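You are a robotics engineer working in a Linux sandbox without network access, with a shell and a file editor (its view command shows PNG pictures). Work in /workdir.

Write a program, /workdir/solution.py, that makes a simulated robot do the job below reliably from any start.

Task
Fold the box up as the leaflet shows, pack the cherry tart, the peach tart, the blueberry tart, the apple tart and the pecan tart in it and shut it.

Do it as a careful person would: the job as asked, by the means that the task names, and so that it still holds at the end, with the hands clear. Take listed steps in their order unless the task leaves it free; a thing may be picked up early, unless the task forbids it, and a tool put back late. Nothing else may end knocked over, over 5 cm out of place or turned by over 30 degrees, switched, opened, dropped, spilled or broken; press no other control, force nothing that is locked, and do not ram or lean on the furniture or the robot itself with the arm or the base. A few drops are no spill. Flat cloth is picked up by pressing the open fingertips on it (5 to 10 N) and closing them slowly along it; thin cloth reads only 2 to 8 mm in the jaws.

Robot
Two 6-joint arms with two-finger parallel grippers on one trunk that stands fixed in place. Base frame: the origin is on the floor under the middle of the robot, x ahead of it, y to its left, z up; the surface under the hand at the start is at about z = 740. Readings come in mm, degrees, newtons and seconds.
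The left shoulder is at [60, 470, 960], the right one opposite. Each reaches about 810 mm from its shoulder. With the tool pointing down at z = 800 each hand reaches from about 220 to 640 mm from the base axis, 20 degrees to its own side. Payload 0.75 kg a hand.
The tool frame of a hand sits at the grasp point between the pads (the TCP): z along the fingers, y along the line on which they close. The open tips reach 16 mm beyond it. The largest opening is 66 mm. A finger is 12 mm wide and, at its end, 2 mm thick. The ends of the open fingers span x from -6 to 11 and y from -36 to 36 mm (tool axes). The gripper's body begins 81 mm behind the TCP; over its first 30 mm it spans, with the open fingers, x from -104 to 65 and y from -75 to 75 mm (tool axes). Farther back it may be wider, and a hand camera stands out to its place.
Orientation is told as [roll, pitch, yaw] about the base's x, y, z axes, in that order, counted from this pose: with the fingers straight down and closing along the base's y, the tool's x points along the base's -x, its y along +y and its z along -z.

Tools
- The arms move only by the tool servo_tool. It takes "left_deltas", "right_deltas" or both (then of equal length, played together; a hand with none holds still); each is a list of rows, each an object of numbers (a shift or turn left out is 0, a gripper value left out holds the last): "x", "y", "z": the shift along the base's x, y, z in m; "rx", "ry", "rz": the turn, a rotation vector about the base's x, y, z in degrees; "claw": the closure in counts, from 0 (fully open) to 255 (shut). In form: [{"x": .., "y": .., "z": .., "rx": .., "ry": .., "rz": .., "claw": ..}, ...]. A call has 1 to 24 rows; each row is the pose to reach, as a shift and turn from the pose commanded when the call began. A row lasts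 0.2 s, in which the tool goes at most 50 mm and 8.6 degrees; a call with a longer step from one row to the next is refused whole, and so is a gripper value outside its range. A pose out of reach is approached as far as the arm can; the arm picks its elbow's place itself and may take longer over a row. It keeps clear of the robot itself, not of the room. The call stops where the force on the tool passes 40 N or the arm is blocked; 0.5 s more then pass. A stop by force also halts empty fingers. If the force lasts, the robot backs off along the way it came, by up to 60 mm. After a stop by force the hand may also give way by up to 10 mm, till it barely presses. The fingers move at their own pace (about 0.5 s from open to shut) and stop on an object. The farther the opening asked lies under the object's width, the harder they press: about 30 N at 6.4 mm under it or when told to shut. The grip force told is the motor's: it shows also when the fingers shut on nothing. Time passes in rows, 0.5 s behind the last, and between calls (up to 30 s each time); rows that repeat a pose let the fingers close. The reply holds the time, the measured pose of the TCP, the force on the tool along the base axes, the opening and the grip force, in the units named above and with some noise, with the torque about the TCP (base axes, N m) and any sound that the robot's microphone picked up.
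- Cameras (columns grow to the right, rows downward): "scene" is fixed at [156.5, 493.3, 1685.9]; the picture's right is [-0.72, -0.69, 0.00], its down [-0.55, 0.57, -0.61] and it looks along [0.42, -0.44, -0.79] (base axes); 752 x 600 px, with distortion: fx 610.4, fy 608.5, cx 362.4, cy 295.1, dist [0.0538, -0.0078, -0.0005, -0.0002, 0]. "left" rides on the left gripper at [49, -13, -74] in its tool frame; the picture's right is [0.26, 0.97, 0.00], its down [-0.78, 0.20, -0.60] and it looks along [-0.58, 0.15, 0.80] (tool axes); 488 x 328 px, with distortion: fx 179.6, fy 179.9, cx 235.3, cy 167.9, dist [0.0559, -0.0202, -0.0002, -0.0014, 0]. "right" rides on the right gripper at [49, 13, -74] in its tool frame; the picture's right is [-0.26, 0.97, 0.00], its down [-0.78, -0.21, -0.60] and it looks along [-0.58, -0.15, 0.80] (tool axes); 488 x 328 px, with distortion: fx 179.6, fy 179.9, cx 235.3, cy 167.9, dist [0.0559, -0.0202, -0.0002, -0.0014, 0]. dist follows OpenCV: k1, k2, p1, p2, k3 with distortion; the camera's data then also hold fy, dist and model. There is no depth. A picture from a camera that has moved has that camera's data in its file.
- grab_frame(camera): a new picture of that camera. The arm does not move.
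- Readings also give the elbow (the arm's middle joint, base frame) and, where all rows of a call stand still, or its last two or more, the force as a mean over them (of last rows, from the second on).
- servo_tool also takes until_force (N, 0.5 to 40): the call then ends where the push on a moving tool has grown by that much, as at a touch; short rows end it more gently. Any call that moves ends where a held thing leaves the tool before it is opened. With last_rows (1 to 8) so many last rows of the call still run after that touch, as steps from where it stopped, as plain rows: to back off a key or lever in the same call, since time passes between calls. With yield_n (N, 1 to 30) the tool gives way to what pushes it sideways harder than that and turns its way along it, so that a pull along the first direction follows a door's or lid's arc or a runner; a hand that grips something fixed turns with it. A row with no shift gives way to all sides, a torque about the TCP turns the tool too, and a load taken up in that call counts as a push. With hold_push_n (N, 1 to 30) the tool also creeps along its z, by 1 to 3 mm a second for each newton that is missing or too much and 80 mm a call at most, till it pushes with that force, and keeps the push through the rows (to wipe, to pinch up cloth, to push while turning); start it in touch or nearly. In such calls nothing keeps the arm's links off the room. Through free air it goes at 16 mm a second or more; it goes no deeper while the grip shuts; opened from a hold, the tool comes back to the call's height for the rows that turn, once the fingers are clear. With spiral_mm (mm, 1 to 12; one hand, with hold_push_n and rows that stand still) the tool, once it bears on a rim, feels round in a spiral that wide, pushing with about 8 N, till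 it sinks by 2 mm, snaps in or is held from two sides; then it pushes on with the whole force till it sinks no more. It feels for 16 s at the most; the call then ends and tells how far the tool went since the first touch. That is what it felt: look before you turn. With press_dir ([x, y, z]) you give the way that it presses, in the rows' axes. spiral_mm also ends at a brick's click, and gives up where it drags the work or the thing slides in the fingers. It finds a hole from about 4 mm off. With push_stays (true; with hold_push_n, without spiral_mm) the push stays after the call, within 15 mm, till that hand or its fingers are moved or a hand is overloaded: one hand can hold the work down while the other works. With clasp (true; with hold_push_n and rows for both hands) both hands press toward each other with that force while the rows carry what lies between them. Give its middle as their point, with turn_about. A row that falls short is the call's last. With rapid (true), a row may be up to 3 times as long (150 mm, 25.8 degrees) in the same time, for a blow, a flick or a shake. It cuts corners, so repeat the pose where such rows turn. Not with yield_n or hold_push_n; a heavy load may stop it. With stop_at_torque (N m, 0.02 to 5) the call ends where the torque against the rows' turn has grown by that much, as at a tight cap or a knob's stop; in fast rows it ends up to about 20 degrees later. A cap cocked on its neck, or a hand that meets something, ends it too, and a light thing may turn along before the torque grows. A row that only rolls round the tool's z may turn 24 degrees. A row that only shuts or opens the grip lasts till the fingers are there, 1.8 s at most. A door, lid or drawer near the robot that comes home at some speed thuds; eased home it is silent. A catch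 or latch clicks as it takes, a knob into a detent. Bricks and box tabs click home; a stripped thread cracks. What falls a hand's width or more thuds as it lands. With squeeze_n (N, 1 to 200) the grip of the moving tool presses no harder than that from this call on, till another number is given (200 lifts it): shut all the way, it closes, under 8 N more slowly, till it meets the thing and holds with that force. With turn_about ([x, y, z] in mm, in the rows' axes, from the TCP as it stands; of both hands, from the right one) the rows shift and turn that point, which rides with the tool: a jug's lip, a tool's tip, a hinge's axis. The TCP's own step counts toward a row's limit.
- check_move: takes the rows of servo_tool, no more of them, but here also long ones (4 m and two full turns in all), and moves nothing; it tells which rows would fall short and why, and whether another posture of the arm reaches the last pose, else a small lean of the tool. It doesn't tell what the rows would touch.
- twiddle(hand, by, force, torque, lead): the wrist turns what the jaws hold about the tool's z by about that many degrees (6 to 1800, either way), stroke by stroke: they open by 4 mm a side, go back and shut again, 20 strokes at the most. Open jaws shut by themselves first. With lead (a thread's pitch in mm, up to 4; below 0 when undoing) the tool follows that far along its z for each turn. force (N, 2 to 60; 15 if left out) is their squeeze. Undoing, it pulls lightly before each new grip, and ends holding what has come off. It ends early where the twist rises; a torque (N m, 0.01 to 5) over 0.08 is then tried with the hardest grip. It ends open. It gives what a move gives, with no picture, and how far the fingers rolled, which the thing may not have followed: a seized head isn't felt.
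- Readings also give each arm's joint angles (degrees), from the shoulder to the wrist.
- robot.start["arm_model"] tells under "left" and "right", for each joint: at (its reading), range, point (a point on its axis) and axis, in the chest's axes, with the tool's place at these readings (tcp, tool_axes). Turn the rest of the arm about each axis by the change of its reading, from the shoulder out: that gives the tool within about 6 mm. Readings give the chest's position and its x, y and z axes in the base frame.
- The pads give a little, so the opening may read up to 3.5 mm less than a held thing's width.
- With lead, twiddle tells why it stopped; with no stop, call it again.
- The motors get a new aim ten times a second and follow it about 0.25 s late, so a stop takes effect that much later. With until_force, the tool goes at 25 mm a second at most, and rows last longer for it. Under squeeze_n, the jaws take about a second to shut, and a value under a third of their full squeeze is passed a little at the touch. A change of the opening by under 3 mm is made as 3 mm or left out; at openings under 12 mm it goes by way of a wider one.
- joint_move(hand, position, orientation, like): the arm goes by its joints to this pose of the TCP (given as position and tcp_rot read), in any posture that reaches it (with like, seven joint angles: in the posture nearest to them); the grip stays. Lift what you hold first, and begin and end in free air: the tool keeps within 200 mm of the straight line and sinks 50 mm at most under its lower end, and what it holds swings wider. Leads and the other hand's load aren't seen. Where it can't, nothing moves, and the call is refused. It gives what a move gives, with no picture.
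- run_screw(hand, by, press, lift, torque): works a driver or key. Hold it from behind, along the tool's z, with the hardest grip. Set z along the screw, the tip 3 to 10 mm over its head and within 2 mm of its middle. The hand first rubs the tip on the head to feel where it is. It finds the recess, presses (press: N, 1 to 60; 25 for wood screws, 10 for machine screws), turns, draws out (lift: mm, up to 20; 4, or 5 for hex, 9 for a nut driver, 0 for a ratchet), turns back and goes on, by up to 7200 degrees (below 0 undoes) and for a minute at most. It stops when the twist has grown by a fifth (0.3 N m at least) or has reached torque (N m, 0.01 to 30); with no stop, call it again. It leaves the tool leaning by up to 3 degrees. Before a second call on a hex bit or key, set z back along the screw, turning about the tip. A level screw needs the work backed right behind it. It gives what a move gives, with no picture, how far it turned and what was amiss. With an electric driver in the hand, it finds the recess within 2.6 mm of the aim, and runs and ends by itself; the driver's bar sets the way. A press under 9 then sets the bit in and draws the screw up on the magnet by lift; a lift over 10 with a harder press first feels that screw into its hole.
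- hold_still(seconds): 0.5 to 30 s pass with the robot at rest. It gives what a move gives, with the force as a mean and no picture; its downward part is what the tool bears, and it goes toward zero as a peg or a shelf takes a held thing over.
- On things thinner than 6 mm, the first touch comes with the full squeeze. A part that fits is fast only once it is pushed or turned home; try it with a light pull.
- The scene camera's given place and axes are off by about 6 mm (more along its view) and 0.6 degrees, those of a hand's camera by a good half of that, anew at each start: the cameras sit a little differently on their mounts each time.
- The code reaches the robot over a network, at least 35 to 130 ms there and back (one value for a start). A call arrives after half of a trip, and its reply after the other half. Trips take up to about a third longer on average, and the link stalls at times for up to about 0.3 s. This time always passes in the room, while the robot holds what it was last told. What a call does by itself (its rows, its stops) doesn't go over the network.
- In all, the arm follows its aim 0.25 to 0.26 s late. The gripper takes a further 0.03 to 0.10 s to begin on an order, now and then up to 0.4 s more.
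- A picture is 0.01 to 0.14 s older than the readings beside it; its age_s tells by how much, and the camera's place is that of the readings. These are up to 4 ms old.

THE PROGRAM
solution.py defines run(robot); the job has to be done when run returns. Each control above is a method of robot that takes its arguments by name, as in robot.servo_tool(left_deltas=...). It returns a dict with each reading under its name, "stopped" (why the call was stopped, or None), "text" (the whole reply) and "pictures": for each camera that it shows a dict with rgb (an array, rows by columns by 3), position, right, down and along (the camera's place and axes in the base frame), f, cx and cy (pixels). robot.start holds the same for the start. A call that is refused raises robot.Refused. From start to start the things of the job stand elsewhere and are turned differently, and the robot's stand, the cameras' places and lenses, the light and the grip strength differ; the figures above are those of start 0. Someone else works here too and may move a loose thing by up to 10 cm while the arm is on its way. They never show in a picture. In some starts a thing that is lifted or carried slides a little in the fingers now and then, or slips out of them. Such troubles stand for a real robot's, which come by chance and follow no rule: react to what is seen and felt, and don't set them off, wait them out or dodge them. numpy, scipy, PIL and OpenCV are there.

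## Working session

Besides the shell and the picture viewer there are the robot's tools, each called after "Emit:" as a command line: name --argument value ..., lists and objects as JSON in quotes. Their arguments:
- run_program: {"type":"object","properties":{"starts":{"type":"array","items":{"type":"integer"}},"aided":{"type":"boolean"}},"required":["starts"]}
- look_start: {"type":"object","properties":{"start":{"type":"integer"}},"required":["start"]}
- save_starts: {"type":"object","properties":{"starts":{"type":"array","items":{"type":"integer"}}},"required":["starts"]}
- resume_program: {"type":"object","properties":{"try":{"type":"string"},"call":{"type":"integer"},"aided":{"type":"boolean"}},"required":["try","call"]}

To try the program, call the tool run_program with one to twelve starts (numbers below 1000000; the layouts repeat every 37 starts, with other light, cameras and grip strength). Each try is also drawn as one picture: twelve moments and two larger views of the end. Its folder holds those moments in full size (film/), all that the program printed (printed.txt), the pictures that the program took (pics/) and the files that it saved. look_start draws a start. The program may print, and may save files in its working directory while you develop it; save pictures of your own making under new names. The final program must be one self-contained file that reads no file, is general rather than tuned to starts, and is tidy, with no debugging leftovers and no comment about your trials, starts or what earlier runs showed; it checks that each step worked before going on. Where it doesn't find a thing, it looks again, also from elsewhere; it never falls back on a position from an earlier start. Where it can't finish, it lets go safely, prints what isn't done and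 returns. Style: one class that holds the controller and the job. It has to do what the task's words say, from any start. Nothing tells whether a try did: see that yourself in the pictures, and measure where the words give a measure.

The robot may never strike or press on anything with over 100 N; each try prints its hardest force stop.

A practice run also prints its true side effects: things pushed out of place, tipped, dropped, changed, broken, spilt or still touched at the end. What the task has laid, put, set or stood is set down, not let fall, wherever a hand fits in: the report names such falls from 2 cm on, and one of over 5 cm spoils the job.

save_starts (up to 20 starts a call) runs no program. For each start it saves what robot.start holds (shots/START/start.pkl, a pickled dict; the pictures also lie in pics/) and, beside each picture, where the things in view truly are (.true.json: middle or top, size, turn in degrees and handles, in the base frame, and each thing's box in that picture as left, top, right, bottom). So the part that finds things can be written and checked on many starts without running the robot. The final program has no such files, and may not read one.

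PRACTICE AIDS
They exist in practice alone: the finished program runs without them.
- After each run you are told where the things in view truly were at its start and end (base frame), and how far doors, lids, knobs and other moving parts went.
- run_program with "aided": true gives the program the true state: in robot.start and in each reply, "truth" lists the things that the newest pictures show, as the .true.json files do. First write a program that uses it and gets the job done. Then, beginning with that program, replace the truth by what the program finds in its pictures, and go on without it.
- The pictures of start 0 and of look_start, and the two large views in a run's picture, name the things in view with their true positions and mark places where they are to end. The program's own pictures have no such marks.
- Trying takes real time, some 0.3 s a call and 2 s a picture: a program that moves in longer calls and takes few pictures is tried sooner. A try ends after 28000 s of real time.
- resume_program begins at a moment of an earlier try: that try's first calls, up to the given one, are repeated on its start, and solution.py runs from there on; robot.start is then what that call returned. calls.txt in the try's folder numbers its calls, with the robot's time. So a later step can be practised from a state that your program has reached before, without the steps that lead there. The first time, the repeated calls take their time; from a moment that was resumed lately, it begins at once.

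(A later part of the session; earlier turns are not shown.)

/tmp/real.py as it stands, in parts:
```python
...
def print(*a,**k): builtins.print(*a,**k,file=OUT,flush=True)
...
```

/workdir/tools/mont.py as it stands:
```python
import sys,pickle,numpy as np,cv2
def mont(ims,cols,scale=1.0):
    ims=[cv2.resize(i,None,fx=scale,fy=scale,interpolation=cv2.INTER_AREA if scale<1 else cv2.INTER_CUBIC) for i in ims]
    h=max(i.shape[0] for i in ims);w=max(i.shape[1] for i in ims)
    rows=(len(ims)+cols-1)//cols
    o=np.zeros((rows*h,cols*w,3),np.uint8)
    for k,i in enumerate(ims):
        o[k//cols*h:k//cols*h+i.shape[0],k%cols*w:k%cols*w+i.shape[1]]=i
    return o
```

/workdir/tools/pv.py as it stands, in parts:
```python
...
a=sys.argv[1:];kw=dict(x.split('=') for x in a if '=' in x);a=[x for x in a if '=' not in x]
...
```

```bash
cd /workdir; cat src/f_steps.py
```

```text
    # ---- Holding and shifting the box ----

    def end_of(self, hand):
        """The sign of the box's y at the end where a hand works."""
        return -1 if hand == self.front else 1

    def lengthwise(self, hand, tilt, upright=True, skew=0.0):
        """Tool axes for fingers that point along the box from the hand's own end.

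        Upright jaws have one finger above the other; skew turns the fingers away from the robot."""
        azimuth = -self.end_of(hand) * (90 + skew * self.near)
        return facing(azimuth, tilt, 90 * SIDE[hand] * upright)

    def reaching(self, hand, point, roll=0.0):
        """Tool axes, in the box frame, with which a hand gets to a place at ease."""
        out = self.to_base(point) - vec(60, 470 * SIDE[hand], 0)
        tilt = np.degrees(np.arcsin(np.clip((np.hypot(*out[:2]) - 440) / 216, 0.1, 0.62)))
        return self.axes.T @ facing(heading(out), tilt, roll)

    def hold(self, hand, force=16.0, x=0.0, y=45.0, tilt=35.0):
        """Press the box's floor on the table."""
        spot = vec(x, y * self.end_of(hand), CARD)
        there = np.linalg.norm(self.aimed(hand) - spot) < 80 and np.any(self.arms[hand].force)
        self.press(hand, *spot[:2], self.lengthwise(hand, tilt, skew=15), 14 if there else 90, force)

    def hold_tray(self, force=16.0):
        """Press the floor from over the front wall."""
        self.hold(self.front, force, y=10, tilt=28)

    def stand_back(self, hand, distance=190.0, height=130.0):
        self.let_up(hand)
        self.travel(hand, (0, distance * self.end_of(hand), height), self.lengthwise(hand, 30), height=height)

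    def slide_to(self, x, y, yaw):
        """Slide the box over the table under the hands that press on it."""
        holds = {hand: self.aimed(hand)[:2] for hand in HANDS if np.any(self.arms[hand].force)}
        start = vec(*self.origin[:2], heading(self.axes[:, 0]))
        change = vec(x - start[0], y - start[1], wrap(yaw - start[2]))
        count = int(max(np.hypot(*change[:2]) / 6, abs(change[2]) / 2, 4))
        turns = {hand: self.arms[hand].goal[1] for hand in holds}
        rows = {hand: [] for hand in holds}
        for t in np.arange(1, count + 3) / count:
            before = {hand: self.to_base((*spot, 0)) for hand, spot in holds.items()}
            self.set_frame(*(start + change * min(t, 1)))
            for hand, spot in holds.items():
                row = self.rows(hand, (*spot, CARD + 1), self.axes.T @ turns[hand])[-1]
                shift = self.to_base((*spot, 0)) - before[hand]
                row.force = 2.8 * shift / (np.linalg.norm(shift) + 0.5) - 7 * Z
                rows[hand].append(row)
        self.play(rows)

    def slip_beneath(self, hand, x, y):
        """Get a lower finger under a flat panel's edge while the other hand tips the box up by a side."""
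        other, k, end = HANDS[hand == 'left'], self.near, self.end_of(hand)
        low, R = (3, SIDE[hand], 16), self.lengthwise(other, 32, upright=False)
        self.stand_back(hand, abs(y) + 20, 80)
        self.let_up(other)
        grip, pivot, tipped = vec(91.5 * k, -30 * end, 34), vec(-91.5 * k, 0, 0), about_y(-7 * k)
        self.travel(other, grip + 45 * Z, R, GRASP, 56, height=85)
        self.look(other)
        self.travel(hand, (x, y + 12 * end, 14), self.lengthwise(hand, 42), low, WIDE, height=60)
        self.move(other, grip, tip=GRASP, step=15)
        self.move(other, grip, tip=GRASP, opening=0, least=4)
        self.move(other, pivot + tipped @ (grip - pivot), tipped @ R, GRASP, step=5)
        self.move(hand, [(x, y + 10 * end, 5), (x, y - 8 * end, 5), (x, y - 15 * end, 11)], tip=low, step=5)
        self.attempt(other, grip, R, GRASP, step=5)
        self.move(other, grip, tip=GRASP, opening=50, least=2)
        self.hold(other, y=60) if other == self.back else self.hold_tray()
        self.look(other)
        return low

    # ---- Folding ----

    def lift_ear(self, k):
        """Pick a flat front ear up by friction on its edge and get the lower finger under it."""
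        hand, ear, edge = self.front, ('front ear', k), (113 * k, -152.2)
        low = (3, SIDE[hand], 16)
        for attempt in range(6):
            spot = vec(edge[0], edge[1] - 1, 0)
            self.travel(hand, spot - 5 * Y + 11 * Z, self.lengthwise(hand, 9), low, WIDE, height=9 if attempt else 80)
            self.move(hand, spot - 5 * Y + 3 * Z, tip=low, step=3)
            spot[2] = self.touch_down(hand, low)
            self.move(hand, spot, tip=low, step=1)
            self.move(hand, spot, tip=low, force=3.5 * Y, least=4)
            self.move(hand, spot + 2 * Z, tip=low, step=0.3)
            arc = [spot + 58.7 * vec(0, 1 - cos(a), sin(a)) for a in np.linspace(5, 32, 5)]
            self.move(hand, arc, tip=low, force=vec(0, 2.6, -1), step=1.7)
            self.wait(1)
            self.move(hand, spot + vec(0, -12, 20), self.lengthwise(hand, 30), low, force=(0, 0, 0), step=5)
            self.look(hand, ear)
            if self.angles[ear] > 5:
                self.move(hand, spot + vec((0, -7, 6), (0, -4, 2), (0, 5, 2), (0, 12, 5)), tip=low, step=3)
                return low
        raise Trouble('an ear cannot be picked up')

    def start_side(self, k):
        """Raise a side by its front ear until it stays a little up, and flatten the ear again."""
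        hand, side, ear = self.front, ('side', k), ('front ear', k)
        low = self.lift_ear(k)
        bend = 56 if k == self.near else 50
        R = self.lengthwise(hand, 90 - bend) @ about_y(-10 * k * self.near)
        turns = np.arange(0, 51, 5)
        grips = [on_panel(ear, {side: a, ear: bend}, 118 * k, -135) for a in turns]
        axes = np.array([folded(side, {side: a})[0] @ R for a in turns])
        self.move(hand, [on_panel(ear, {ear: a}, 118 * k, -130, 0) for a in (15, 30, 40)], tip=low, step=6)
        self.move(hand, grips[0], R, GRASP, opening=0, step=5)
        self.move(hand, grips[1:], axes[1:], GRASP, step=5)
        self.wait(2)
        self.move(hand, grips[-1], tip=GRASP, opening=40, least=3)
        self.move(hand, grips[-1] - 45 * axes[-1][:, 2] + 20 * Z, tip=GRASP, step=12)
        self.angles.update({side: 22, ear: 30})
        spot = on_panel(ear, {side: 19}, 103 * k, -140, CARD)
        self.travel(hand, spot + vec(0, 10, 45), self.lengthwise(hand, 25), opening=0, height=70)
        self.move(hand, [spot + vec(0, 3, 15), spot], step=5)
        self.move(hand, spot, force=(0, 0, -3), least=3)
        self.let_up(hand)
        self.angles.update({side: 15, ear: 10})
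        self.look(hand, side, ear)

    def overfold_side(self, k):
        """Push a side far over and keep it there, so that it springs back to upright."""
        hand, side, inward = self.front, ('side', k), -k * X
        R, outer = about_y(4 * k) @ self.lengthwise(hand, 25, upright=False), (8, -k, 16)

        def rim(a):
            return np.maximum(on_panel(side, {side: a}, 139.8 * k, -65, 0) + vec(-k, 0, -12), (-200, -200, 2))

        def face(a):
            return on_panel(side, {side: a}, 127 * k, -65, 0)

        start = self.angles[side]
        self.travel(hand, rim(start) - 7 * inward, R, outer, WIDE, height=70)
        self.move(hand, rim(start), tip=outer, force=1.5 * inward, step=2)
        self.move(hand, [rim(a) for a in np.linspace(start + 4, 75, 9)], tip=outer, step=2.5)
        self.look(hand)
        self.move(hand, [face(a) for a in np.linspace(90, 145, 7)], tip=outer, step=4,
                  force=9 * (inward * sin(150) + Z * cos(150)))
        self.wait(12)
        self.look(hand)
        self.move(hand, [face(a) for a in range(140, 89, -10)] + [(106 * k, -65, 42), (108 * k, -65, 80)],
                  tip=outer, force=(0, 0, 0), step=10)
        self.angles.update({side: 90, ('front ear', k): -8, ('back ear', k): -20})
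        self.look(hand, side)

    def fold_ear(self, hand, k):
        """Sweep an ear in with one finger and keep it there past the right angle."""
        end = self.end_of(hand)
        ear, outer = ('front ear' if end < 0 else 'back ear', k), (3, k * end, 16)
        R = self.lengthwise(hand, 42 if k != self.near and end > 0 else 32, upright=False)

        def spot(a, r=40.0):
            return vec(k * (94 - r * sin(a)), end * (93.5 + r * cos(a)), 16)

        turns = np.linspace(-30, 140, 12)
        self.travel(hand, spot(-55, 44), about_y(2 * k) @ R, outer, WIDE, height=70)
        self.move(hand, [spot(a) for a in turns], np.array([about_y(k * min(2, 12 - a / 6)) @ R for a in turns]),
                  outer, np.interp(turns, (30, 90), (WIDE, 30)), step=8)
        self.wait(5)
        self.look(hand)
        self.move(hand, [spot(120), spot(100), spot(80), spot(72) + 60 * Z], tip=outer, step=15)
        self.angles[ear] = 87
        self.look(hand, ear)

    def raise_front(self):
        hand = self.front
        low = self.slip_beneath(hand, 20 * self.near, -196.8)
        turns = np.arange(10, 91, 10)
        arc = [on_panel('inner', {'front': a, 'top': a / 12, 'inner': a / 12}, (20 - a / 5) * self.near, -177, 0)
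               for a in turns]
        self.move(hand, arc, np.array([self.lengthwise(hand, max(42 - a / 4, 28)) for a in turns]), low, step=8)
        self.wait(3)
        self.look(hand)
        self.move(hand, [(0, -135, 85), (0, -160, 125)], tip=low, step=12)
        self.angles.update(front=50, top=1, inner=1)

    def roll_front(self):
        """Roll the inner wall over the ears with the upper finger, while the lower one backs the front wall."""
        hand = self.front
        high, low = (3, -SIDE[hand], 16), (3, SIDE[hand], 16)
        if self.angles['top'] + self.angles['inner'] < 45:
            turns = np.linspace(26, 159, 12)
            self.move(hand, [(0, -190, 125), (0, -185, 65)], self.lengthwise(hand, 28), high, 24, step=20)
            self.move(hand, [(0, -150, 72), (0, -125, 81), (0, -100, 86)], tip=high, step=8)
        else:
            turns = np.linspace(98, 159, 6)
            self.travel(hand, (0, -140, 28), self.lengthwise(hand, 58), low, WIDE, height=110)
            self.move(hand, (0, -99, 30), tip=low, step=6)
        tilts = np.interp(turns, (90, 150), (28, -20))
        arc = np.array([on_panel('inner', {'front': 90, 'top': min(0.8 * a, 95), 'inner': a - min(0.8 * a, 95)},
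                                 0, -189, 0) for a in turns])
        gapes = np.where(tilts > 0, (arc[:, 1] + 99) / cos(tilts),
                         (arc[:, 1] + 99) * cos(tilts) + (arc[:, 2] - 50) * sin(tilts))
        self.attempt(hand, arc, np.array([self.lengthwise(hand, t) for t in tilts]), high, np.maximum(gapes, 24),
                     force=(0, -1, -3), step=5)
        self.look(hand)
        # Jaws that lean back lift the wall as they close, so that its tabs slide over the floor.
        self.attempt(hand, (0, -88, 18), tip=high, opening=19, force=(0, 0, 0), step=1.5, least=8, squeeze_n=25)
        self.look(hand)
        self.attempt(hand, self.aimed(hand), opening=0, least=6, squeeze_n=13)
        self.look(hand)
        self.attempt(hand, (0, -93, 25), self.lengthwise(hand, -3), step=3)
        self.attempt(hand, (0, -93, 21), force=(0, 0, -10), step=1, least=6)
        self.look(hand)
        self.attempt(hand, self.place(hand), opening=40, force=(0, 0, 0), least=3, squeeze_n=200)
        self.move(hand, (0, -92, 64), step=15)
        self.look(hand, 'front', 'top', 'inner')
        if self.angles['front'] > 80:
            self.move(hand, (0, -90, 60), self.lengthwise(hand, 5), opening=0, least=3)
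            self.attempt(hand, (0, -90, 51.5), step=3)
            self.attempt(hand, (0, -90, 51.5), force=(0, 0, -20), least=8)
            self.let_up(hand)
            self.look(hand, 'front', 'top', 'inner')

    def wing_grip(self, k, angles, splay):
        """Place and axes for a pinch on the front end of a wing."""
        wing = ('wing', k)
        flat = facing(-90 - splay * k, 90, 90 * SIDE[self.back] * k * self.near)
        return on_panel(wing, angles, 117 * k, 299), folded(wing, angles)[0] @ flat

    def follow(self, hand, poses, **how):
        self.move(hand, [pose[0] for pose in poses], np.array([pose[1] for pose in poses]), GRASP, **how)

    def raise_back(self):
        """Lift the lid by its near wing and stand the back wall up.  The wing stays in the fingers."""
        hand, k = self.back, self.near
        low = self.slip_beneath(hand, 110 * k, 312.6)
        self.move(hand, [on_panel(('wing', k), {'back': 0.6 * a, 'lid': 0.4 * a}, 112 * k, 290, 0)
                         for a in range(8, 41, 8)], tip=low, step=10)
        self.look(hand)
        self.follow(hand, [self.wing_grip(k, {'back': 32, 'lid': 18}, 25)], opening=0, step=6)
        self.look(hand)
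        self.follow(hand, [self.wing_grip(k, {'back': 32 + 58 * t, 'lid': 18 - 15 * t}, 25)
                           for t in np.linspace(0.1, 1, 10)], step=12)
        self.wait(6)
        self.look(hand)
        self.follow(hand, [self.wing_grip(k, {'back': a, 'lid': 0}, 25) for a in (80, 70, 60)], step=15)
        self.angles.update(back=60, lid=0)

    def fold_wing(self, k, splay):
        """Turn a pinched wing over, lower the lid and let go."""
        hand, wing = self.back, ('wing', k)
        start = vec(self.angles['back'], self.angles['lid'], 0)
        self.follow(hand, [self.wing_grip(k, dict(zip(('back', 'lid', wing), angles)), splay)
                           for angles in np.linspace(start, (60, 0, 130), 14)[1:]], step=12)
        self.wait(4)
        self.look(hand, use=False)
        back = [self.wing_grip(k, {'back': 60 - 15 * t, 'lid': -6 * t, wing: 130 - 45 * t}, splay)
                for t in np.linspace(0.2, 1, 5)]
        self.follow(hand, back, step=12)
        self.move(hand, back[-1][0], tip=GRASP, opening=44, least=3)
        self.move(hand, back[-1][0] - 100 * back[-1][1][:, 2], tip=GRASP, step=15)
        self.angles.update({wing: 75, 'back': 42, 'lid': -8})
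        self.look(hand, 'back', 'lid', wing)

    def squeeze_wing(self, k):
        """Squeeze a wing down on the lid between the jaws, so that it springs back to just past upright."""
        hand, wing = self.back, ('wing', k)
        roll = -SIDE[hand]
        under, rest = (3, -roll, 16), dict(self.angles)
        lifted = {'back': rest['back'] + 8, 'lid': rest['lid'] + 6}

        def pose(angles, lean, y=292.0, below=1.0):
            return (on_panel('lid', angles, 63.5 * k, y, -below),
                    folded(wing, {**angles, wing: 180 - lean})[0] @ facing(-90, 90, 90 * roll))

        def follow(poses, **how):
            self.move(hand, [p[0] for p in poses], np.array([p[1] for p in poses]), under, **how)

        leans, gapes = (50, 35, 15, 0, 0), (64, 48, 35, 25, 13)
        self.swing(hand, *pose(rest, 65, 400, 28), under, WIDE)
        follow([pose(rest, 65, below=28), pose(lifted, 65, below=5)], step=15)
        self.look(hand, use=False)
        follow([pose(lifted, lean) for lean in leans], opening=gapes, step=5)
        self.wait(7)
        self.show(hand, under)
        self.look(hand, use=False)
        follow([pose(lifted, lean) for lean in leans[-2::-1]] + [pose(rest, 55, below=28)],
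               opening=(*gapes[-2::-1], WIDE), step=12)
        follow([pose(rest, 55, 400, 28)], step=20)
        self.angles[wing] = 93
        self.look(hand, 'back', 'lid', wing)

    def take(self, hand, grip):
        """Come along the fingers to a grip on a panel that stands free, and pinch it."""
        point, R = grip()
        self.travel(hand, point - 75 * R[:, 2], R, GRASP, WIDE, height=point[2] + 75)
        self.look(hand, 'back', 'lid')
        point, R = grip()
        self.follow(hand, [(point - 45 * R[:, 2], R), (point, R)], step=15)
        self.move(hand, point, tip=GRASP, opening=0, least=4)

    def fold_flap(self):
        hand = self.back

        def grip(angles):
            return on_panel('flap', angles, 0, 360), folded('flap', angles)[0] @ self.lengthwise(hand, 90)

        self.take(hand, lambda: grip(self.angles))
        poses = [grip({**self.angles, 'flap': a}) for a in range(10, 101, 10)]
        self.follow(hand, poses, step=12)
        self.wait(3)
        self.show(hand, GRASP)
        self.look(hand, use=False)
        self.follow(hand, poses[-2:4:-1], step=15)
        self.move(hand, poses[5][0], tip=GRASP, opening=40, least=3)
        self.move(hand, poses[5][0] - 60 * poses[5][1][:, 2], tip=GRASP, step=15)
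        self.angles['flap'] = 57

    def swing_lid(self):
        """Push the lid most of the way over, while the other hand keeps the box from sliding."""
        front, back = self.front, self.back
        rest = vec(self.angles['back'] - 10, self.angles['lid'])

        def behind(wall, lid, y=250.0):
            return on_panel('lid', {'back': wall, 'lid': lid}, 0, y, -1)

        self.let_up(front)
        self.travel(front, (0, -112, 30), self.lengthwise(front, 56), opening=0, height=110)
        self.move(front, (0, -100, 30), step=6)
        self.travel(back, behind(*rest, 360), self.lengthwise(back, 72), opening=0, height=220)
        self.move(back, [behind(*a) for a in np.linspace((*rest, 295), (82, max(6, rest[1]), 250), 7)], step=15)
        self.look(front, use=False)
        self.move(back, [behind(86, a) for a in np.linspace(max(6, rest[1]) + 8, 66, 8)],
                  np.array([self.lengthwise(back, t) for t in np.linspace(70, 50, 8)]), step=10)
        self.show(back)
        self.look(front, use=False)
        self.angles.update(back=86, lid=68)

    def tuck_flap(self):
        """Take the lid's corner between the fingers, push the flap in, lower the lid and press it home."""
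        front, back = self.front, self.back
        high = (3, -SIDE[front], 16)

        def corner(*stages, above=0.0, **how):
            points, turns, gapes = [], [], []
            for lid, flap in stages:
                angles = {'back': 88, 'lid': lid, 'flap': flap}
                top = on_panel('lid', angles, 0, 303, 0)
                span = top - on_panel('flap', angles, 0, 356, 0)
                points.append(top + above * Z)
                turns.append(self.lengthwise(front, heading(span[1:])))
                gapes.append(np.linalg.norm(span))
            return self.rows(front, points, np.array(turns), high, gapes, **how)

        self.move(front, [(0, -165, 60), (0, -165, 160)], step=25)
        self.play({front: corner((66, 54), above=30, step=25)})
        self.play({front: corner((66, 54), (72, 54), step=5)})
        self.look(front, use=False)
        self.move(back, self.aimed(back) + vec(0, 15, 25), step=10)
        self.move(back, [(0, 120, 100), (0, 120, 40)], self.lengthwise(back, 40), step=25)
        self.look(back, use=False)
        stand = vec(0, 100, 40)
        self.move(back, stand, step=5)
        rows = corner((72, 70), (72, 88), (73, 108), force=(0, 1.7, 0), step=7)
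        self.play({front: rows, back: self.rows(back, stand, force=(0, -1.7, 0), least=len(rows))})
        self.show(front, high);self.show(back)
        self.look(front, use=False)
        self.play({front: corner((77, 106), (85, 102), step=3)})
        self.show(front, high);self.show(back)
        self.look(front, use=False)
        top = self.aimed(front, high)
        rows = self.rows(front, [top, top], np.array([self.lengthwise(front, t) for t in (33, 12)]), high, (34, 60),
                         force=(0, 0, 0), step=4)
        self.play({front: rows, back: self.rows(back, stand + 3 * Y, force=(0, 0, 0), least=len(rows))})
        self.look(front, use=False)
        self.move(front, (0, -61.5, 53), tip=high, step=4)
        self.move(front, (0, -61.5, 52), tip=high, force=(0, 0, -6), least=4)
        self.wait(6)
        self.show(front, high)
        self.look(front, use=False)
        self.move(back, self.aimed(back) + vec(0, 25, 25), force=(0, 0, 0), step=8)
        self.let_up(front)
        self.look(front, use=False)
        self.stand_back(front)
        self.stand_back(back)
        self.look(front, 'back', 'lid')
```

```bash
cd /workdir; cat src/z_dev.py dev/steps.py dev/f3.py dev/f4.py dev/vis.py; cat tools/mk.sh tools/dr.sh tools/dry.py tools/rs.py tools/o.sh tools/pv.py tools/cam.py
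```

```text
import builtins,pickle,traceback
np.set_printoptions(precision=1,suppress=True,linewidth=200)
OUT=open('out.txt','w')
def print(*a,**k): builtins.print(*a,**k,file=OUT,flush=True)
NAMES={'front':'front wall','top':'wall top','inner':'inner wall','back':'back wall','lid':'lid','flap':'lid flap'}
for s_,n_ in ((-1,'left'),(1,'right')):
    for k_,m_ in (('side','side'),('front ear','front ear'),('back ear','back ear'),('wing','lid wing')): NAMES[k_,s_]=n_+' '+m_
SHORT={k:(k if isinstance(k,str) else {'side':'S','front ear':'FE','back ear':'BE','wing':'W'}[k[0]]+'-+'[k[1]>0]) for k in NAMES}
class Logged:
    def __init__(s,r): s.r=r;s.start=r.start;s.Refused=r.Refused;s.log=[];s.job=None
    def __getattr__(s,name):
        f=getattr(s.r,name)
        def call(**k):
            r=f(**k);j=s.job
            s.log.append(dict(kind='pic' if name=='grab_frame' else name,r={a:v for a,v in (j.state if name=='grab_frame' else r).items() if a not in('pictures','truth')},pics=r.get('pictures',{}),truth=r.get('truth'),
                arms={h:dict(vars(a)) for h,a in j.arms.items()},frame=(j.origin,j.axes),angles=dict(j.angles),extra={k:getattr(j,k) for k in ('front','back','near','clicked')}))
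            if name!='check_move':
                for l in r.get('text','').split('\n'):
                    if 'sound' in l or 'click' in l or 'out of reach' in l or 'thud' in l: print(f'   !{len(s.log)}',l[:160])
                if r.get('stopped'): print(f'   !{len(s.log)}',r['stopped'][:100])
            return r
        return call
DQ16={'left':vec(.05,.07,-.29,-.05,.7,5.51),'right':vec(.25,.41,-.74,-.65,.05,7.14)}
def true_frame(truth):
    T={t['name'][4:]:t for t in truth or []};A=[];B=[]
    if '' in T: A.append((0,0));B.append(T['']['centre'][:2])
    for n,p in {'left side':(-91.5,0),'right side':(91.5,0),'front wall':(0,-96.5),'back wall':(0,96.5)}.items():
        if n in T: A.append(p);B.append(T[n]['pivot'][:2])
    if len(A)<2: return (*B[0],T['']['yaw']) if '' in T else None
    A=np.array(A,float);B=np.array(B);a=A-A.mean(0);c=B-B.mean(0)
    yaw=heading(((a*c).sum(),(a[:,0]*c[:,1]-a[:,1]*c[:,0]).sum()));return (*(B.mean(0)-about_z(yaw)[:2,:2]@A.mean(0)),yaw)
def true_angles(truth):
    T={t['name'][4:]:t for t in truth or []};A={k:T[n]['now'] for k,n in NAMES.items() if n in T};f=true_frame(truth)
    if 'flap' in A and 'back' in A and 'lid' not in A and f:
        d=(vec(*T['lid flap']['pivot'])-vec(f[0],f[1],TABLE))@about_z(f[2])-on_panel('back',A,0,145);A['lid']=wrap(heading(d[1:])-A['back'])
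    return A
class Dev(BoxJob):
    def peek(s,cam='scene',tag='',use=True):
        r=s.robot.grab_frame(camera=cam);f=true_frame(r.get('truth'));A=true_angles(r.get('truth'));o=''
        if f: o='(%.1f %.1f %.1f)'%(*s.to_box(vec(f[0],f[1],0))[:2],wrap(f[2]-heading(s.axes[:,0])))
        if f and use: s.set_frame(*f)
        if use: s.angles.update(A)
        tl=[t['tilt'] for t in r.get('truth') or [] if t['name']=='box' and t['tilt']]
        print(f'[{len(s.robot.log)} {cam[0]} {tag}]',o,*(['tilt',*tl] if tl else []),' '.join(f'{SHORT[k]}={a:.0f}' for k,a in A.items() if abs(a)>.7));return r
    def show(s,h,tip=TIP,tag=''):
        print(f'#{len(s.robot.log)} {h[0]} {tag} goal',s.aimed(h,tip),'err',s.place(h,tip)-s.aimed(h,tip),'F',np.round(vec(*s.state[h+'_force'])@s.axes).astype(int),'op',s.state[h+'_opening'])
def dev(cls):
    def run(robot):
        r=Logged(robot);j=cls(r);r.job=j
        try: j.go()
        except Exception as e: print('EXC',repr(e),*[f'\n  {f.name}: {f.line[:130]}' for f in traceback.extract_tb(e.__traceback__) if f.name not in('run','move','play','command','<dictcomp>','send','swing','go')][-3:])
        print('time',j.state['time_s'],'calls',len(r.log));pickle.dump(r.log,open('log.pkl','wb'))
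    return run
def unplain(o):
    if isinstance(o,dict): return {k:unplain(v) for k,v in o.items()}
    if isinstance(o,tuple): return np.array(o[1]) if o[0]=='A' else tuple(unplain(v) for v in o[1])
    return o
def restore(s):
    S=unplain(STATE);s.origin,s.axes=S['frame'];s.angles=S['angles'];s.state={**S['r'],'text':''};vars(s).update(S['extra'])
    for h in HANDS: vars(s.arms[h]).update(S['arms'][h])
Dev.restore=restore
class S(Dev):
    def boot(s):
        for h in HANDS: s.arms[h].bias=DQ16[h];s.take_over(h)
        s.set_frame(400,15,176);s.peek('scene');s.peek('left');s.peek('right')
    def look(s,hand,*panels,use=True):
        import sys;A=dict(s.angles);s.peek(hand,sys._getframe(1).f_code.co_name)
        if 'back' in panels: s.peek('scene')
        s.angles.update({p:a for p,a in A.items() if p not in panels})
    def sides(s):
        F,B=s.front,s.back
        for k in (-s.near,s.near): s.hold(B,x=55*k);s.look(B);s.start_side(k);s.hold(B);s.overfold_side(k)
    def ears(s):
        F,B=s.front,s.back
        for k in (-s.near,s.near): s.fold_ear(F,k)
        s.stand_back(B);s.hold(F,10);s.look(F)
        for k in (-s.near,s.near): s.fold_ear(B,k)
    def wall(s):
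        s.raise_front()
        for i in range(2):
            s.roll_front()
            if s.angles['top']>85: break
    def lid(s):
        F,B,k=s.front,s.back,s.near
        s.raise_back();s.fold_wing(k,25);s.squeeze_wing(k)
        s.slide_to(370,0,heading(s.axes[:,0]));s.hold_tray();s.look(F)
        s.take(B,lambda:s.wing_grip(-k,s.angles,22));s.fold_wing(-k,22);s.squeeze_wing(-k);s.fold_flap();s.look(B,'back','lid')
class E(S):
    def go(s):
        s.boot()
        for h,p in (('left',(0,-120)),('right',(0,150))): s.press(h,*p,s.reaching(h,vec(*p,0)),force=7)
        s.slide_to(415,35,187);s.let_up('left');s.let_up('right');s.look('right')
        s.sides();s.ears();s.wall();s.lid();s.shut()
run=dev(E)
class E(S):
    def go(s):
        s.restore();s.angles.update(back=30,lid=0)
        s.swing_lid();s.tuck_flap();s.wait(30);s.peek('left');s.peek('scene')
run=dev(E)
def mirror(p): return [(-x,y) for x,y in p[::-1]]
HALF=[(0,-196.8),(33.7,-196.8),(34.5,-199.8),(67,-199.8),(67.8,-196.8),(86,-196.8),(89.2,-151.5),(89.2,-145.5),(92.9,-145.5),(92.9,-96),(95.3,-94.2),(95.3,-152.2),(128.4,-152.2),(138,-133.2),(138,-94.2),(139.8,-94.2),(139.8,94.2),(138,94.2),(138,129.9),(128.2,149.6),(95,149.6),(95,94.2),(92,96),(92,146),(88,146),(88,152),(99,157.5),(110,168),(120,181),(127.5,196),(127.5,306.5),(88,320.7),(88,327.7),(82.6,327.7),(70.8,368.5),(0,368.5)]
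OUTLINE=np.array(HALF[1:-1]+mirror(HALF[1:-1]))
SLOT=[(32,-91.2),(32,-86.9),(68.8,-86.9),(68.8,-91.2)]
def project(c,P,pose=None):
    pos,M=pose if pose is not None else campose(c)
    d=(P-pos)@M;z=np.maximum(d[...,2],1e-3);x=d[...,0]/z;y=d[...,1]/z
    k1,k2,p1,p2,k3=c['dist'];r2=np.minimum(x*x+y*y,3.2);g=1+k1*r2+k2*r2*r2+k3*r2**3
    return np.stack([c['f']*(x*g+2*p1*x*y+p2*(r2+2*x*x))+c['cx'],c['fy']*(y*g+p1*(r2+2*y*y)+2*p2*x*y)+c['cy']],-1)
def campose(c):
    M=np.array([c['right'],c['down'],c['along']],float).T;u,_,vt=np.linalg.svd(M)
    return np.array(c['position'],float),u@vt
def samples(polys,step,trim=1.0):
    P=[];N=[]
    for poly in polys:
        poly=np.array(poly,float)
        for a,b in zip(poly,np.roll(poly,-1,0)):
            L=np.linalg.norm(b-a)
            if L<4: continue
            t=(b-a)/L;n=max(1,int((L-2*trim)/step))
            for s in trim+(np.arange(n)+.5)*(L-2*trim)/n: P.append(a+t*s);N.append((t[1],-t[0]))
    return np.array(P),np.array(N)
FP,FN=samples([OUTLINE,SLOT,mirror(SLOT)],4)
def bil(img,uv): 
    sh=uv.shape[:-1];uv=uv.reshape(sh[0],-1,2).astype(np.float32)
    return cv2.remap(img,uv[...,0],uv[...,1],cv2.INTER_LINEAR,borderMode=cv2.BORDER_REPLICATE).reshape(sh+img.shape[2:])
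def fit_flat(c,cen,yaw,pose=None,ranges=(30,20,12,8,5,3,2,2),prior=(15,5)):
    "camera pose from the flat blank"
    rgb=c['rgb'].astype(np.float32);H,W=rgb.shape[:2]
    g=cv2.GaussianBlur(rgb[...,2],(0,0),0.7);hi=np.percentile(g,92)
    dark=cv2.morphologyEx((rgb.max(2)<hi*.33).astype(np.uint8),cv2.MORPH_OPEN,np.ones((7,7)));dark=cv2.dilate(dark,np.ones((5,5))).astype(np.float32)
    Rb=rz(yaw);P=np.c_[FP,np.zeros(len(FP))]@Rb.T+V(cen[0],cen[1],742.8);N=np.c_[FN,np.zeros(len(FP))]@Rb.T;T=np.cross([0,0,1],N)
    p0,M0=pose if pose is not None else campose(c);x=np.zeros(6);piv=p0+M0[:,2]*100
    def mk(x): R=rv(x[3:]);return piv+R@(p0-piv)+x[:3],R@M0
    for rg in ranges:
        ps=mk(x);uv=project(c,P,ps);t=project(c,P+T,ps)-uv;t/=np.linalg.norm(t,axis=1)[:,None]+1e-9
        n=np.c_[t[:,1],-t[:,0]];n*=np.sign(np.sum(n*(project(c,P+N,ps)-uv),1))[:,None]
        ok=((P-ps[0])@ps[1][:,2]>20)&(uv[:,0]>3)&(uv[:,0]<W-4)&(uv[:,1]>3)&(uv[:,1]<H-4)
        s=np.arange(-rg-1,rg+1.01,.5);Q=uv[:,None]+n[:,None]*s[None,:,None];pr=bil(g,Q);dk=bil(dark,Q)
        d=(pr[:,:-4]-pr[:,4:])*(dk[:,2:-2]<.01)*(pr[:,:-4]>hi*.6);sc=d*np.exp(-.5*(s[2:-2]/(rg*1.2))**2)
        k=np.clip(sc.argmax(1),1,d.shape[1]-2);i=np.arange(len(k));a,b,e=d[i,k-1],d[i,k],d[i,k+1]
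        off=s[2:-2][k]+.5*np.clip(.5*(a-e)/np.minimum(a-2*b+e,-1e-3),-1,1);ok&=b>hi*.13
        tg=uv+n*off[:,None];w0=ok*1.0
        for it in range(3):
            f=lambda x:np.sum((project(c,P,mk(x))-tg)*n,1)
            r=f(x);J=np.array([(f(x+np.eye(6)[j]*.01)-r)/.01 for j in range(6)]).T
            sg=max(.5,rg/4);w=w0/(1+(r/sg)**2)/sg**2/4;Pr=np.diag([1/prior[0]**2]*3+[1/prior[1]**2]*3)
            A=J.T@(J*w[:,None])+Pr;x=x-np.linalg.solve(A,J.T@(w*r)+Pr@x)
    r=f(x);return mk(x),dict(n=int((ok&(abs(r)<1)).sum()),rms=float(np.sqrt(np.mean(r[ok]**2))) if ok.any() else 9,sd=np.sqrt(np.diag(np.linalg.inv(A))),r=r,ok=ok,uv=project(c,P,mk(x)))
MOUNT={'left':(V(48.7,-12.8,-74),rv([-31.17,-23.97,72.47])),'right':(V(48.7,12.8,-74),rv([-25.70,-33.37,100.81]))}
def rays(c,uv,pose=None):
    pos,M=pose if pose is not None else campose(c)
    K=np.array([[c['f'],0,c['cx']],[0,c['fy'],c['cy']],[0,0,1.]])
    xy=cv2.undistortPointsIter(np.asarray(uv,float).reshape(-1,1,2),K,np.array(c['dist'],float),None,None,(3,30,1e-9)).reshape(-1,2)
    return pos,np.c_[xy,np.ones(len(xy))]@M.T
#!/bin/bash
# mk.sh dev/x.py : build an experiment
cd /workdir; cat src/[a-y]_*.py src/z_dev.py "$@" | sed "s/hand cannot reach its place')/hand cannot reach its place', asked.round())/" > solution.py
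#!/bin/bash
# dr.sh start dev/x.py ... : dry-run an experiment, leave the real build in solution.py
cd /workdir; s=$1; shift; tools/mk.sh "$@"; cp solution.py /tmp/real.py
sed -i 's/if self.angles\[ear\] > 5:/if True:/' solution.py; python3 tools/dry.py $s; cp /tmp/real.py solution.py
"dry run of solution.py on an ideal robot: reach, row limits, clearances"
import sys,pickle,os,numpy as np
src=open('/workdir/solution.py').read();st=int(sys.argv[1]) if len(sys.argv)>1 else 16
start=pickle.load(open(f'/workdir/shots/{st}/start.pkl','rb'))
os.makedirs('/tmp/dry',exist_ok=True);os.chdir('/tmp/dry');G={};exec(compile(src,'solution.py','exec'),G);globals().update({k:v for k,v in G.items() if k not in('print','run')})
from scipy.spatial import cKDTree
def boxpts(lo,hi,d=12):
    ax=[np.linspace(a,b,max(2,int((b-a)/d)+2)) for a,b in zip(lo,hi)];P=np.stack(np.meshgrid(*ax),-1).reshape(-1,3)
    return P[((P==lo)|(P==hi)).any(1)]
def handpts(h,op):
    P=[boxpts((-32,-75,-115),(32,75,-78)),boxpts((-25,-25,-200),(25,25,-115)),boxpts((-112,-25,-125),(-60,25,-80)),boxpts((-60,-15,-140),(-25,15,-110)),boxpts((38,-12-13*SIDE[h],-95),(65,12-13*SIDE[h],-72))]
    for s in (-1,1):
        for t in np.linspace(0,1,14):
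            for x in (-2-16*t,3,8+20*t):
                for y in (0,2+26*t): P.append([[x,s*(op/2+y),16-75*t]])
    return np.vstack(P)
class Mock:
    Refused=RuntimeError
    def __init__(s):
        s.start=start;s.q={h:np.delete(vec(*start[h+'_joint angles']),2) for h in HANDS};s.c={h:forward(h,s.q[h]-slack(h,s.q[h])[0]) for h in HANDS};s.op={h:66 for h in HANDS};s.t=0;s.n=0
        if 'STATE' in G:
            S_=unplain(STATE)
            for h in HANDS: s.q[h]=S_['arms'][h]['q'];s.c[h]=S_['arms'][h]['command'];s.op[h]=S_['arms'][h]['opening']
    def rep(s):
        r=dict(stopped=None,text='',time_s=round(s.t,1),pictures={},truth=[])
        for h in HANDS:
            q=s.q[h];p,R=forward(h,q)
            r.update({h+'_joint angles':list(np.insert(q,2,0)),h+'_position':list(p),h+'_tcp_rot':list(Rotation.from_matrix(R@DOWN).as_euler('xyz',degrees=True)),h+'_force':[0,0,0],h+'_opening':s.op[h],h+'_grasp_force':0})
        return r
    def chk(s):
        W={};m=lambda k,v:s.worst.__setitem__(k,min(s.worst.get(k,999),round(v)))
        for h in HANDS:
            qa=inverse(h,*s.c[h],s.q[h]);sag,f=slack(h,qa);q=np.clip(s.q[h],qa+sag-f,qa+sag+f);s.q[h]=q
            p,R,P,_=chain(h,q);R=R@about_z(-SIDE[h]*6);loc=handpts(h,s.op[h]);w=loc@R.T+p;W[h]=np.vstack([w,np.linspace(P[2],P[3],20)])
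            m('z'+h[0],w[loc[:,2]<-50,2].min()-740);m('m'+h[0],min((qa-JOINT_MIN).min(),(JOINT_MAX-qa).min()));m('w'+h[0],abs(qa[4]));m('beam'+h[0],np.maximum(w[:,0]-165,w[:,2]-875).min())
        m('gap',cKDTree(W['left']).query(W['right'])[0].min())
    def done(s):
        lim=dict(z=int(os.environ.get('ZL',5)),m=2,w=12,b=5,g=25);w={k:v for k,v in s.worst.items() if v<lim[k[0]]}
        if w and w!=getattr(s,'pw',0):
            import traceback;fr=[f for f in traceback.extract_stack() if f.filename=='solution.py' and f.name not in('call','send','play','move','swing','travel','<genexpr>','anchor','run','attempt','follow','steps')]
            print(s.n,w,fr[-1].name,':',src.split('\n')[fr[-1].lineno-1].strip()[:90])
        s.pw=w;return s.rep()
    def joint_move(s,hand,position,orientation,like=None):
        s.n+=1;s.worst={};s.c[hand]=(vec(*position),Rotation.from_euler('xyz',orientation,degrees=True).as_matrix()@DOWN);s.q[hand]=np.delete(vec(*like),2);s.chk();s.t+=1;return s.done()
    def servo_tool(s,left_deltas=None,right_deltas=None,**kw):
        s.n+=1;s.worst={};c0=dict(s.c);D={h:d for h,d in (('left',left_deltas),('right',right_deltas)) if d}
        for i in range(len(list(D.values())[0])):
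            for h,d in D.items():
                g=lambda *k:vec(*[d[i].get(x,0) for x in k]);new=(c0[h][0]+1000*g('x','y','z'),turn(g('rx','ry','rz'))@c0[h][1])
                if np.linalg.norm(new[0]-s.c[h][0])>50 or np.linalg.norm(rotvec(new[1]@s.c[h][1].T))>8.6: print(s.n,'ROW TOO LONG',h,i)
                s.c[h]=new
                if 'claw' in d[i]: s.op[h]=66*(1-d[i]['claw']/255)
            s.chk();s.t+=.2
        s.t+=.6;return s.done()
    def hold_still(s,seconds): s.n+=1;s.t+=seconds;return s.rep()
    def grab_frame(s,camera): s.n+=1;return dict(pictures={},truth=[],text='')
m=Mock();G['run'](m);print('calls',m.n,'time',round(m.t))
if os.path.exists('out.txt'):
    t=open('out.txt').read()
    if 'EXC' in t: print(t[t.index('EXC'):])
"rs.py run n : write dev/state.py with the controller's state at picture call n (numbered as in out.txt)"
import sys,glob,pickle,base64,zlib,re
run=sorted(glob.glob('runs/'+sys.argv[1]+'*'))[-1];L=pickle.load(open(run+'/log.pkl','rb'));n=int(sys.argv[2]);e=L[n-1];assert e['kind']=='pic'
total=len([l for l in open(run+'/calls.txt') if re.match(r'\s*\d',l)])
import numpy as np
def plain(o):
    if isinstance(o,np.ndarray): return ('A',o.tolist())
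    if isinstance(o,dict): return {k:plain(v) for k,v in o.items()}
    if isinstance(o,(tuple,list)): return ('T',[plain(v) for v in o])
    return o.item() if isinstance(o,np.generic) else o
S=plain(dict(arms=e['arms'],frame=e['frame'],angles=e['angles'],r={k:v for k,v in e['r'].items() if k.startswith(('left','right','time','stopped'))},extra=e.get('extra',{})))
open('dev/state.py','w').write('STATE='+repr(S)+'\n');print(run.split('/')[-1],'call',total-len(L)+n)
#!/bin/bash
# o.sh [run] : dev output without the tray's angles
cd /workdir; cat $(ls -d runs/$1*|tail -1)/out.txt | sed -E 's/ (S|FE|BE)[-+]=(8[4-9]|9[0-3])//g; s/ (front|top|inner)=(8[7-9]|9[0-2])//g'
import sys,glob,cv2,pickle,os;sys.path.insert(0,'tools')
from mont import mont
# usage: pv.py n1 n2 ... [r=run] [s=scale] [c=cols] [crop=x,y,w,h]
a=sys.argv[1:];kw=dict(x.split('=') for x in a if '=' in x);a=[x for x in a if '=' not in x]
run=sorted(glob.glob('runs/'+kw.get('r','')+'*'))[-1]
if os.path.exists('v/a.png'): os.remove('v/a.png')
L=pickle.load(open(run+'/log.pkl','rb'));ims=[]
if not a: a=[str(i+1) for i,e in enumerate(L) if e['pics'] and kw.get('cam','') in list(e['pics'])[0]]
for n in a:
    (k,c),=L[int(n)-1]['pics'].items();im=c['rgb'][:,:,::-1].copy()
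    if k=='scene':
        if 'crop' in kw: x,y,w,h=map(int,kw['crop'].split(','));im=im[y:y+h,x:x+w]
        im=cv2.resize(im,None,fx=328/im.shape[0],fy=328/im.shape[0],interpolation=cv2.INTER_CUBIC if im.shape[0]<328 else cv2.INTER_AREA)
    else: im=cv2.rotate(im,cv2.ROTATE_180)
    cv2.putText(im,n,(5,20),0,.6,(0,0,255),2);ims.append(im)
cv2.imwrite('v/a.png',mont(ims,int(kw.get('c',3)),float(kw.get('s',1))))
import numpy as np,cv2,json,pickle
def proj(c,P):
    P=np.asarray(P,float); d=P-np.array(c['position'])
    z=d@np.array(c['along']); x=d@np.array(c['right'])/z; y=d@np.array(c['down'])/z
    k1,k2,p1,p2,k3=c['dist']; r2=x*x+y*y; g=1+k1*r2+k2*r2*r2+k3*r2**3
    xd=x*g+2*p1*x*y+p2*(r2+2*x*x); yd=y*g+p1*(r2+2*y*y)+2*p2*x*y
    return np.stack([c['f']*xd+c['cx'],c['fy']*yd+c['cy']],-1)
def truth(s):
    th={}
    for c in ['scene','left','right']:
        for t in json.load(open(f'shots/{s}/pics/000_{c}.true.json'))['things']: th[t['name']]=t
    return th
def start(s): return pickle.load(open(f'shots/{s}/start.pkl','rb'))
def rect(c,cen,yaw,xr,yr,res,z=743,img=None):
    a=np.radians(yaw); xs=np.arange(xr[0],xr[1],res); ys=np.arange(yr[0],yr[1],res)
    X,Y=np.meshgrid(xs,ys,indexing='ij')
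    P=np.stack([cen[0]+X*np.cos(a)-Y*np.sin(a),cen[1]+X*np.sin(a)+Y*np.cos(a),np.full_like(X,z)],-1)
    uv=proj(c,P).astype(np.float32)
    return cv2.remap(c['rgb'] if img is None else img,uv[...,0],uv[...,1],cv2.INTER_CUBIC)
```

View /workdir/start0/pics/000_scene.png

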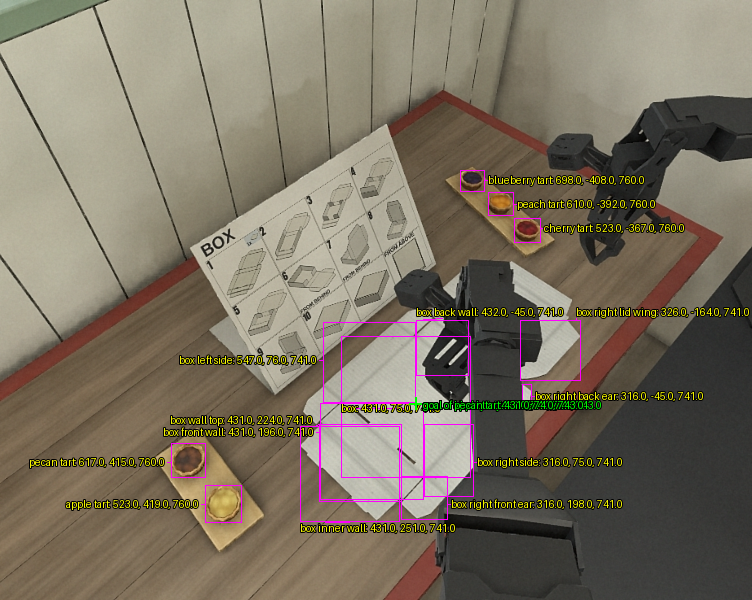

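```bash
cd /workdir; cat runs/049*/out.txt | grep '^\[' | cut -c1-150 | head -60; python3 tools/pv.py r=049 c=5 s=0.6; python3 -c "
import cv2;print(cv2.imread('v/a.png').shape)"; nproc; free -g
```

```text
[1 s ] (51.5 0.2 0.0) 
[2 l ] (0.0 0.0 0.0) 
[3 r ] (0.0 0.0 0.0) 
[19 r go] (6.0 -0.4 -3.4) 
[25 r sides] (0.0 0.1 -0.0) 
[40 l lift_ear] (-0.1 1.0 -0.6) FE-=15
[54 l start_side] (0.0 0.0 0.0) S-=16 FE-=10
[66 l overfold_side] (1.2 -0.1 0.6) S-=74 FE-=10
[69 l overfold_side] (4.0 -0.2 1.2) inner=1 S-=148 FE-=-33 BE-=-32
[71 l overfold_side] (0.0 0.0 0.0) inner=1 S-=88 FE-=-4 BE-=-15 BE+=1
[77 r sides] (0.9 0.9 -0.0) inner=1 S-=88 FE-=-4 BE-=-15 BE+=1
[93 l lift_ear] (-0.2 0.6 0.3) inner=1 S-=88 BE-=-15 FE+=12 BE+=1
[107 l start_side] (-0.4 0.4 0.1) inner=1 S-=88 BE-=-15 S+=16 FE+=11 BE+=1
[119 l overfold_side] (-1.1 0.7 -0.6) inner=1 S-=88 BE-=-15 S+=74 FE+=12 BE+=1
[122 l overfold_side] (-2.9 1.4 -1.5) inner=1 S-=88 BE-=-15 S+=152 FE+=-49 BE+=-48
[124 l overfold_side] (0.0 0.0 0.0) inner=1 S-=88 BE-=-15 S+=90 FE+=-17 BE+=-25
[130 l fold_ear] (0.2 0.2 -0.2) inner=1 S-=84 FE-=151 BE-=-15 S+=90 BE+=-25
[132 l fold_ear] (0.0 0.0 0.0) inner=1 S-=84 FE-=88 BE-=-15 S+=90 BE+=-25
[138 l fold_ear] (0.0 0.0 0.0) inner=1 S-=84 FE-=88 BE-=-15 S+=86 FE+=148
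[140 l fold_ear] (0.0 0.0 0.0) inner=1 S-=84 FE-=88 BE-=-15 S+=86 FE+=86
[150 l ears] (0.0 0.2 0.0) inner=1 S-=84 FE-=88 S+=86 FE+=86
[156 r fold_ear] (-0.2 0.0 0.0) inner=1 S-=84 FE-=88 BE-=146 S+=86 FE+=86
[158 r fold_ear] (0.0 0.0 0.0) inner=1 S-=83 FE-=88 BE-=85 S+=86 FE+=86
[164 r fold_ear] (0.0 0.0 0.0) inner=1 S-=83 FE-=88 S+=86 FE+=86 BE+=152
[166 r fold_ear] (0.0 0.0 0.0) inner=1 S-=83 FE-=88 S+=86 FE+=86 BE+=89
[174 r slip_beneath] (0.0 0.0 0.0) inner=1 S-=83 FE-=88 BE-=85 S+=86 FE+=86
[188 r slip_beneath] (-0.1 5.8 -1.4) front=10 top=5 inner=4 S-=83 BE-=85 S+=90 FE+=86 BE+=88
[191 l raise_front] (0.0 0.2 0.0) front=90 top=6 inner=5 S-=83 FE-=90 BE-=85 S+=89 BE+=88
[197 l roll_front] (0.3 -0.1 -0.2) front=89 top=98 inner=46 S-=90 FE-=90 BE-=85 FE+=90 BE+=88
[199 l roll_front] (0.5 -0.2 0.2) front=89 top=96 inner=63 S-=90 FE-=90 BE-=85 FE+=90 BE+=88
[201 l roll_front] (0.5 -0.7 0.3) front=89 top=96 inner=63 S-=90 FE-=90 BE-=85 FE+=90 BE+=88
[204 l roll_front] (0.2 -0.0 0.0) front=89 top=96 inner=63 S-=90 FE-=90 BE-=85 FE+=90 BE+=88
[207 l roll_front] (-0.0 -0.5 0.1) front=51 top=56 inner=35 S-=88 FE-=88 BE-=85 FE+=87 BE+=88
[214 l roll_front] (0.3 0.5 0.1) front=84 top=22 inner=109 S-=89 FE-=89 BE-=85 FE+=95 BE+=88
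[216 l roll_front] (3.6 -4.2 0.4) front=83 top=24 inner=106 S-=88 FE-=89 BE-=85 FE+=94 BE+=88
[218 l roll_front] (0.0 0.0 0.0) front=82 top=28 inner=103 S-=89 FE-=89 BE-=85 FE+=94 BE+=88
[221 l roll_front] (1.0 -0.5 0.1) front=74 top=30 inner=94 S-=90 FE-=89 BE-=85 FE+=89 BE+=88
[224 l roll_front] (1.1 -2.5 1.3) tilt 7 front=63 top=29 inner=92 back=6 S-=89 FE-=88 BE-=85 FE+=88 BE+=88
[232 l slip_beneath] (-0.1 -2.7 -1.2) front=51 top=40 inner=60 S+=91 FE+=88 BE+=88
[246 l slip_beneath] (-2.8 -1.9 0.5) front=45 top=49 inner=75 lid=4 S-=90 FE-=94 S+=91 FE+=93
[248 r raise_back] (0.0 0.0 0.0) front=45 top=49 inner=75 S-=90 FE-=99 S+=91 FE+=97
[250 r raise_back] (-0.0 -0.2 -0.0) front=45 top=49 inner=75 S-=90 FE-=100 S+=91 FE+=98
(1773, 1465, 3)
2
               total        used        free      shared  buff/cache   available
Mem:               3           0           3           0           0           3
Swap:              0           0           0
```

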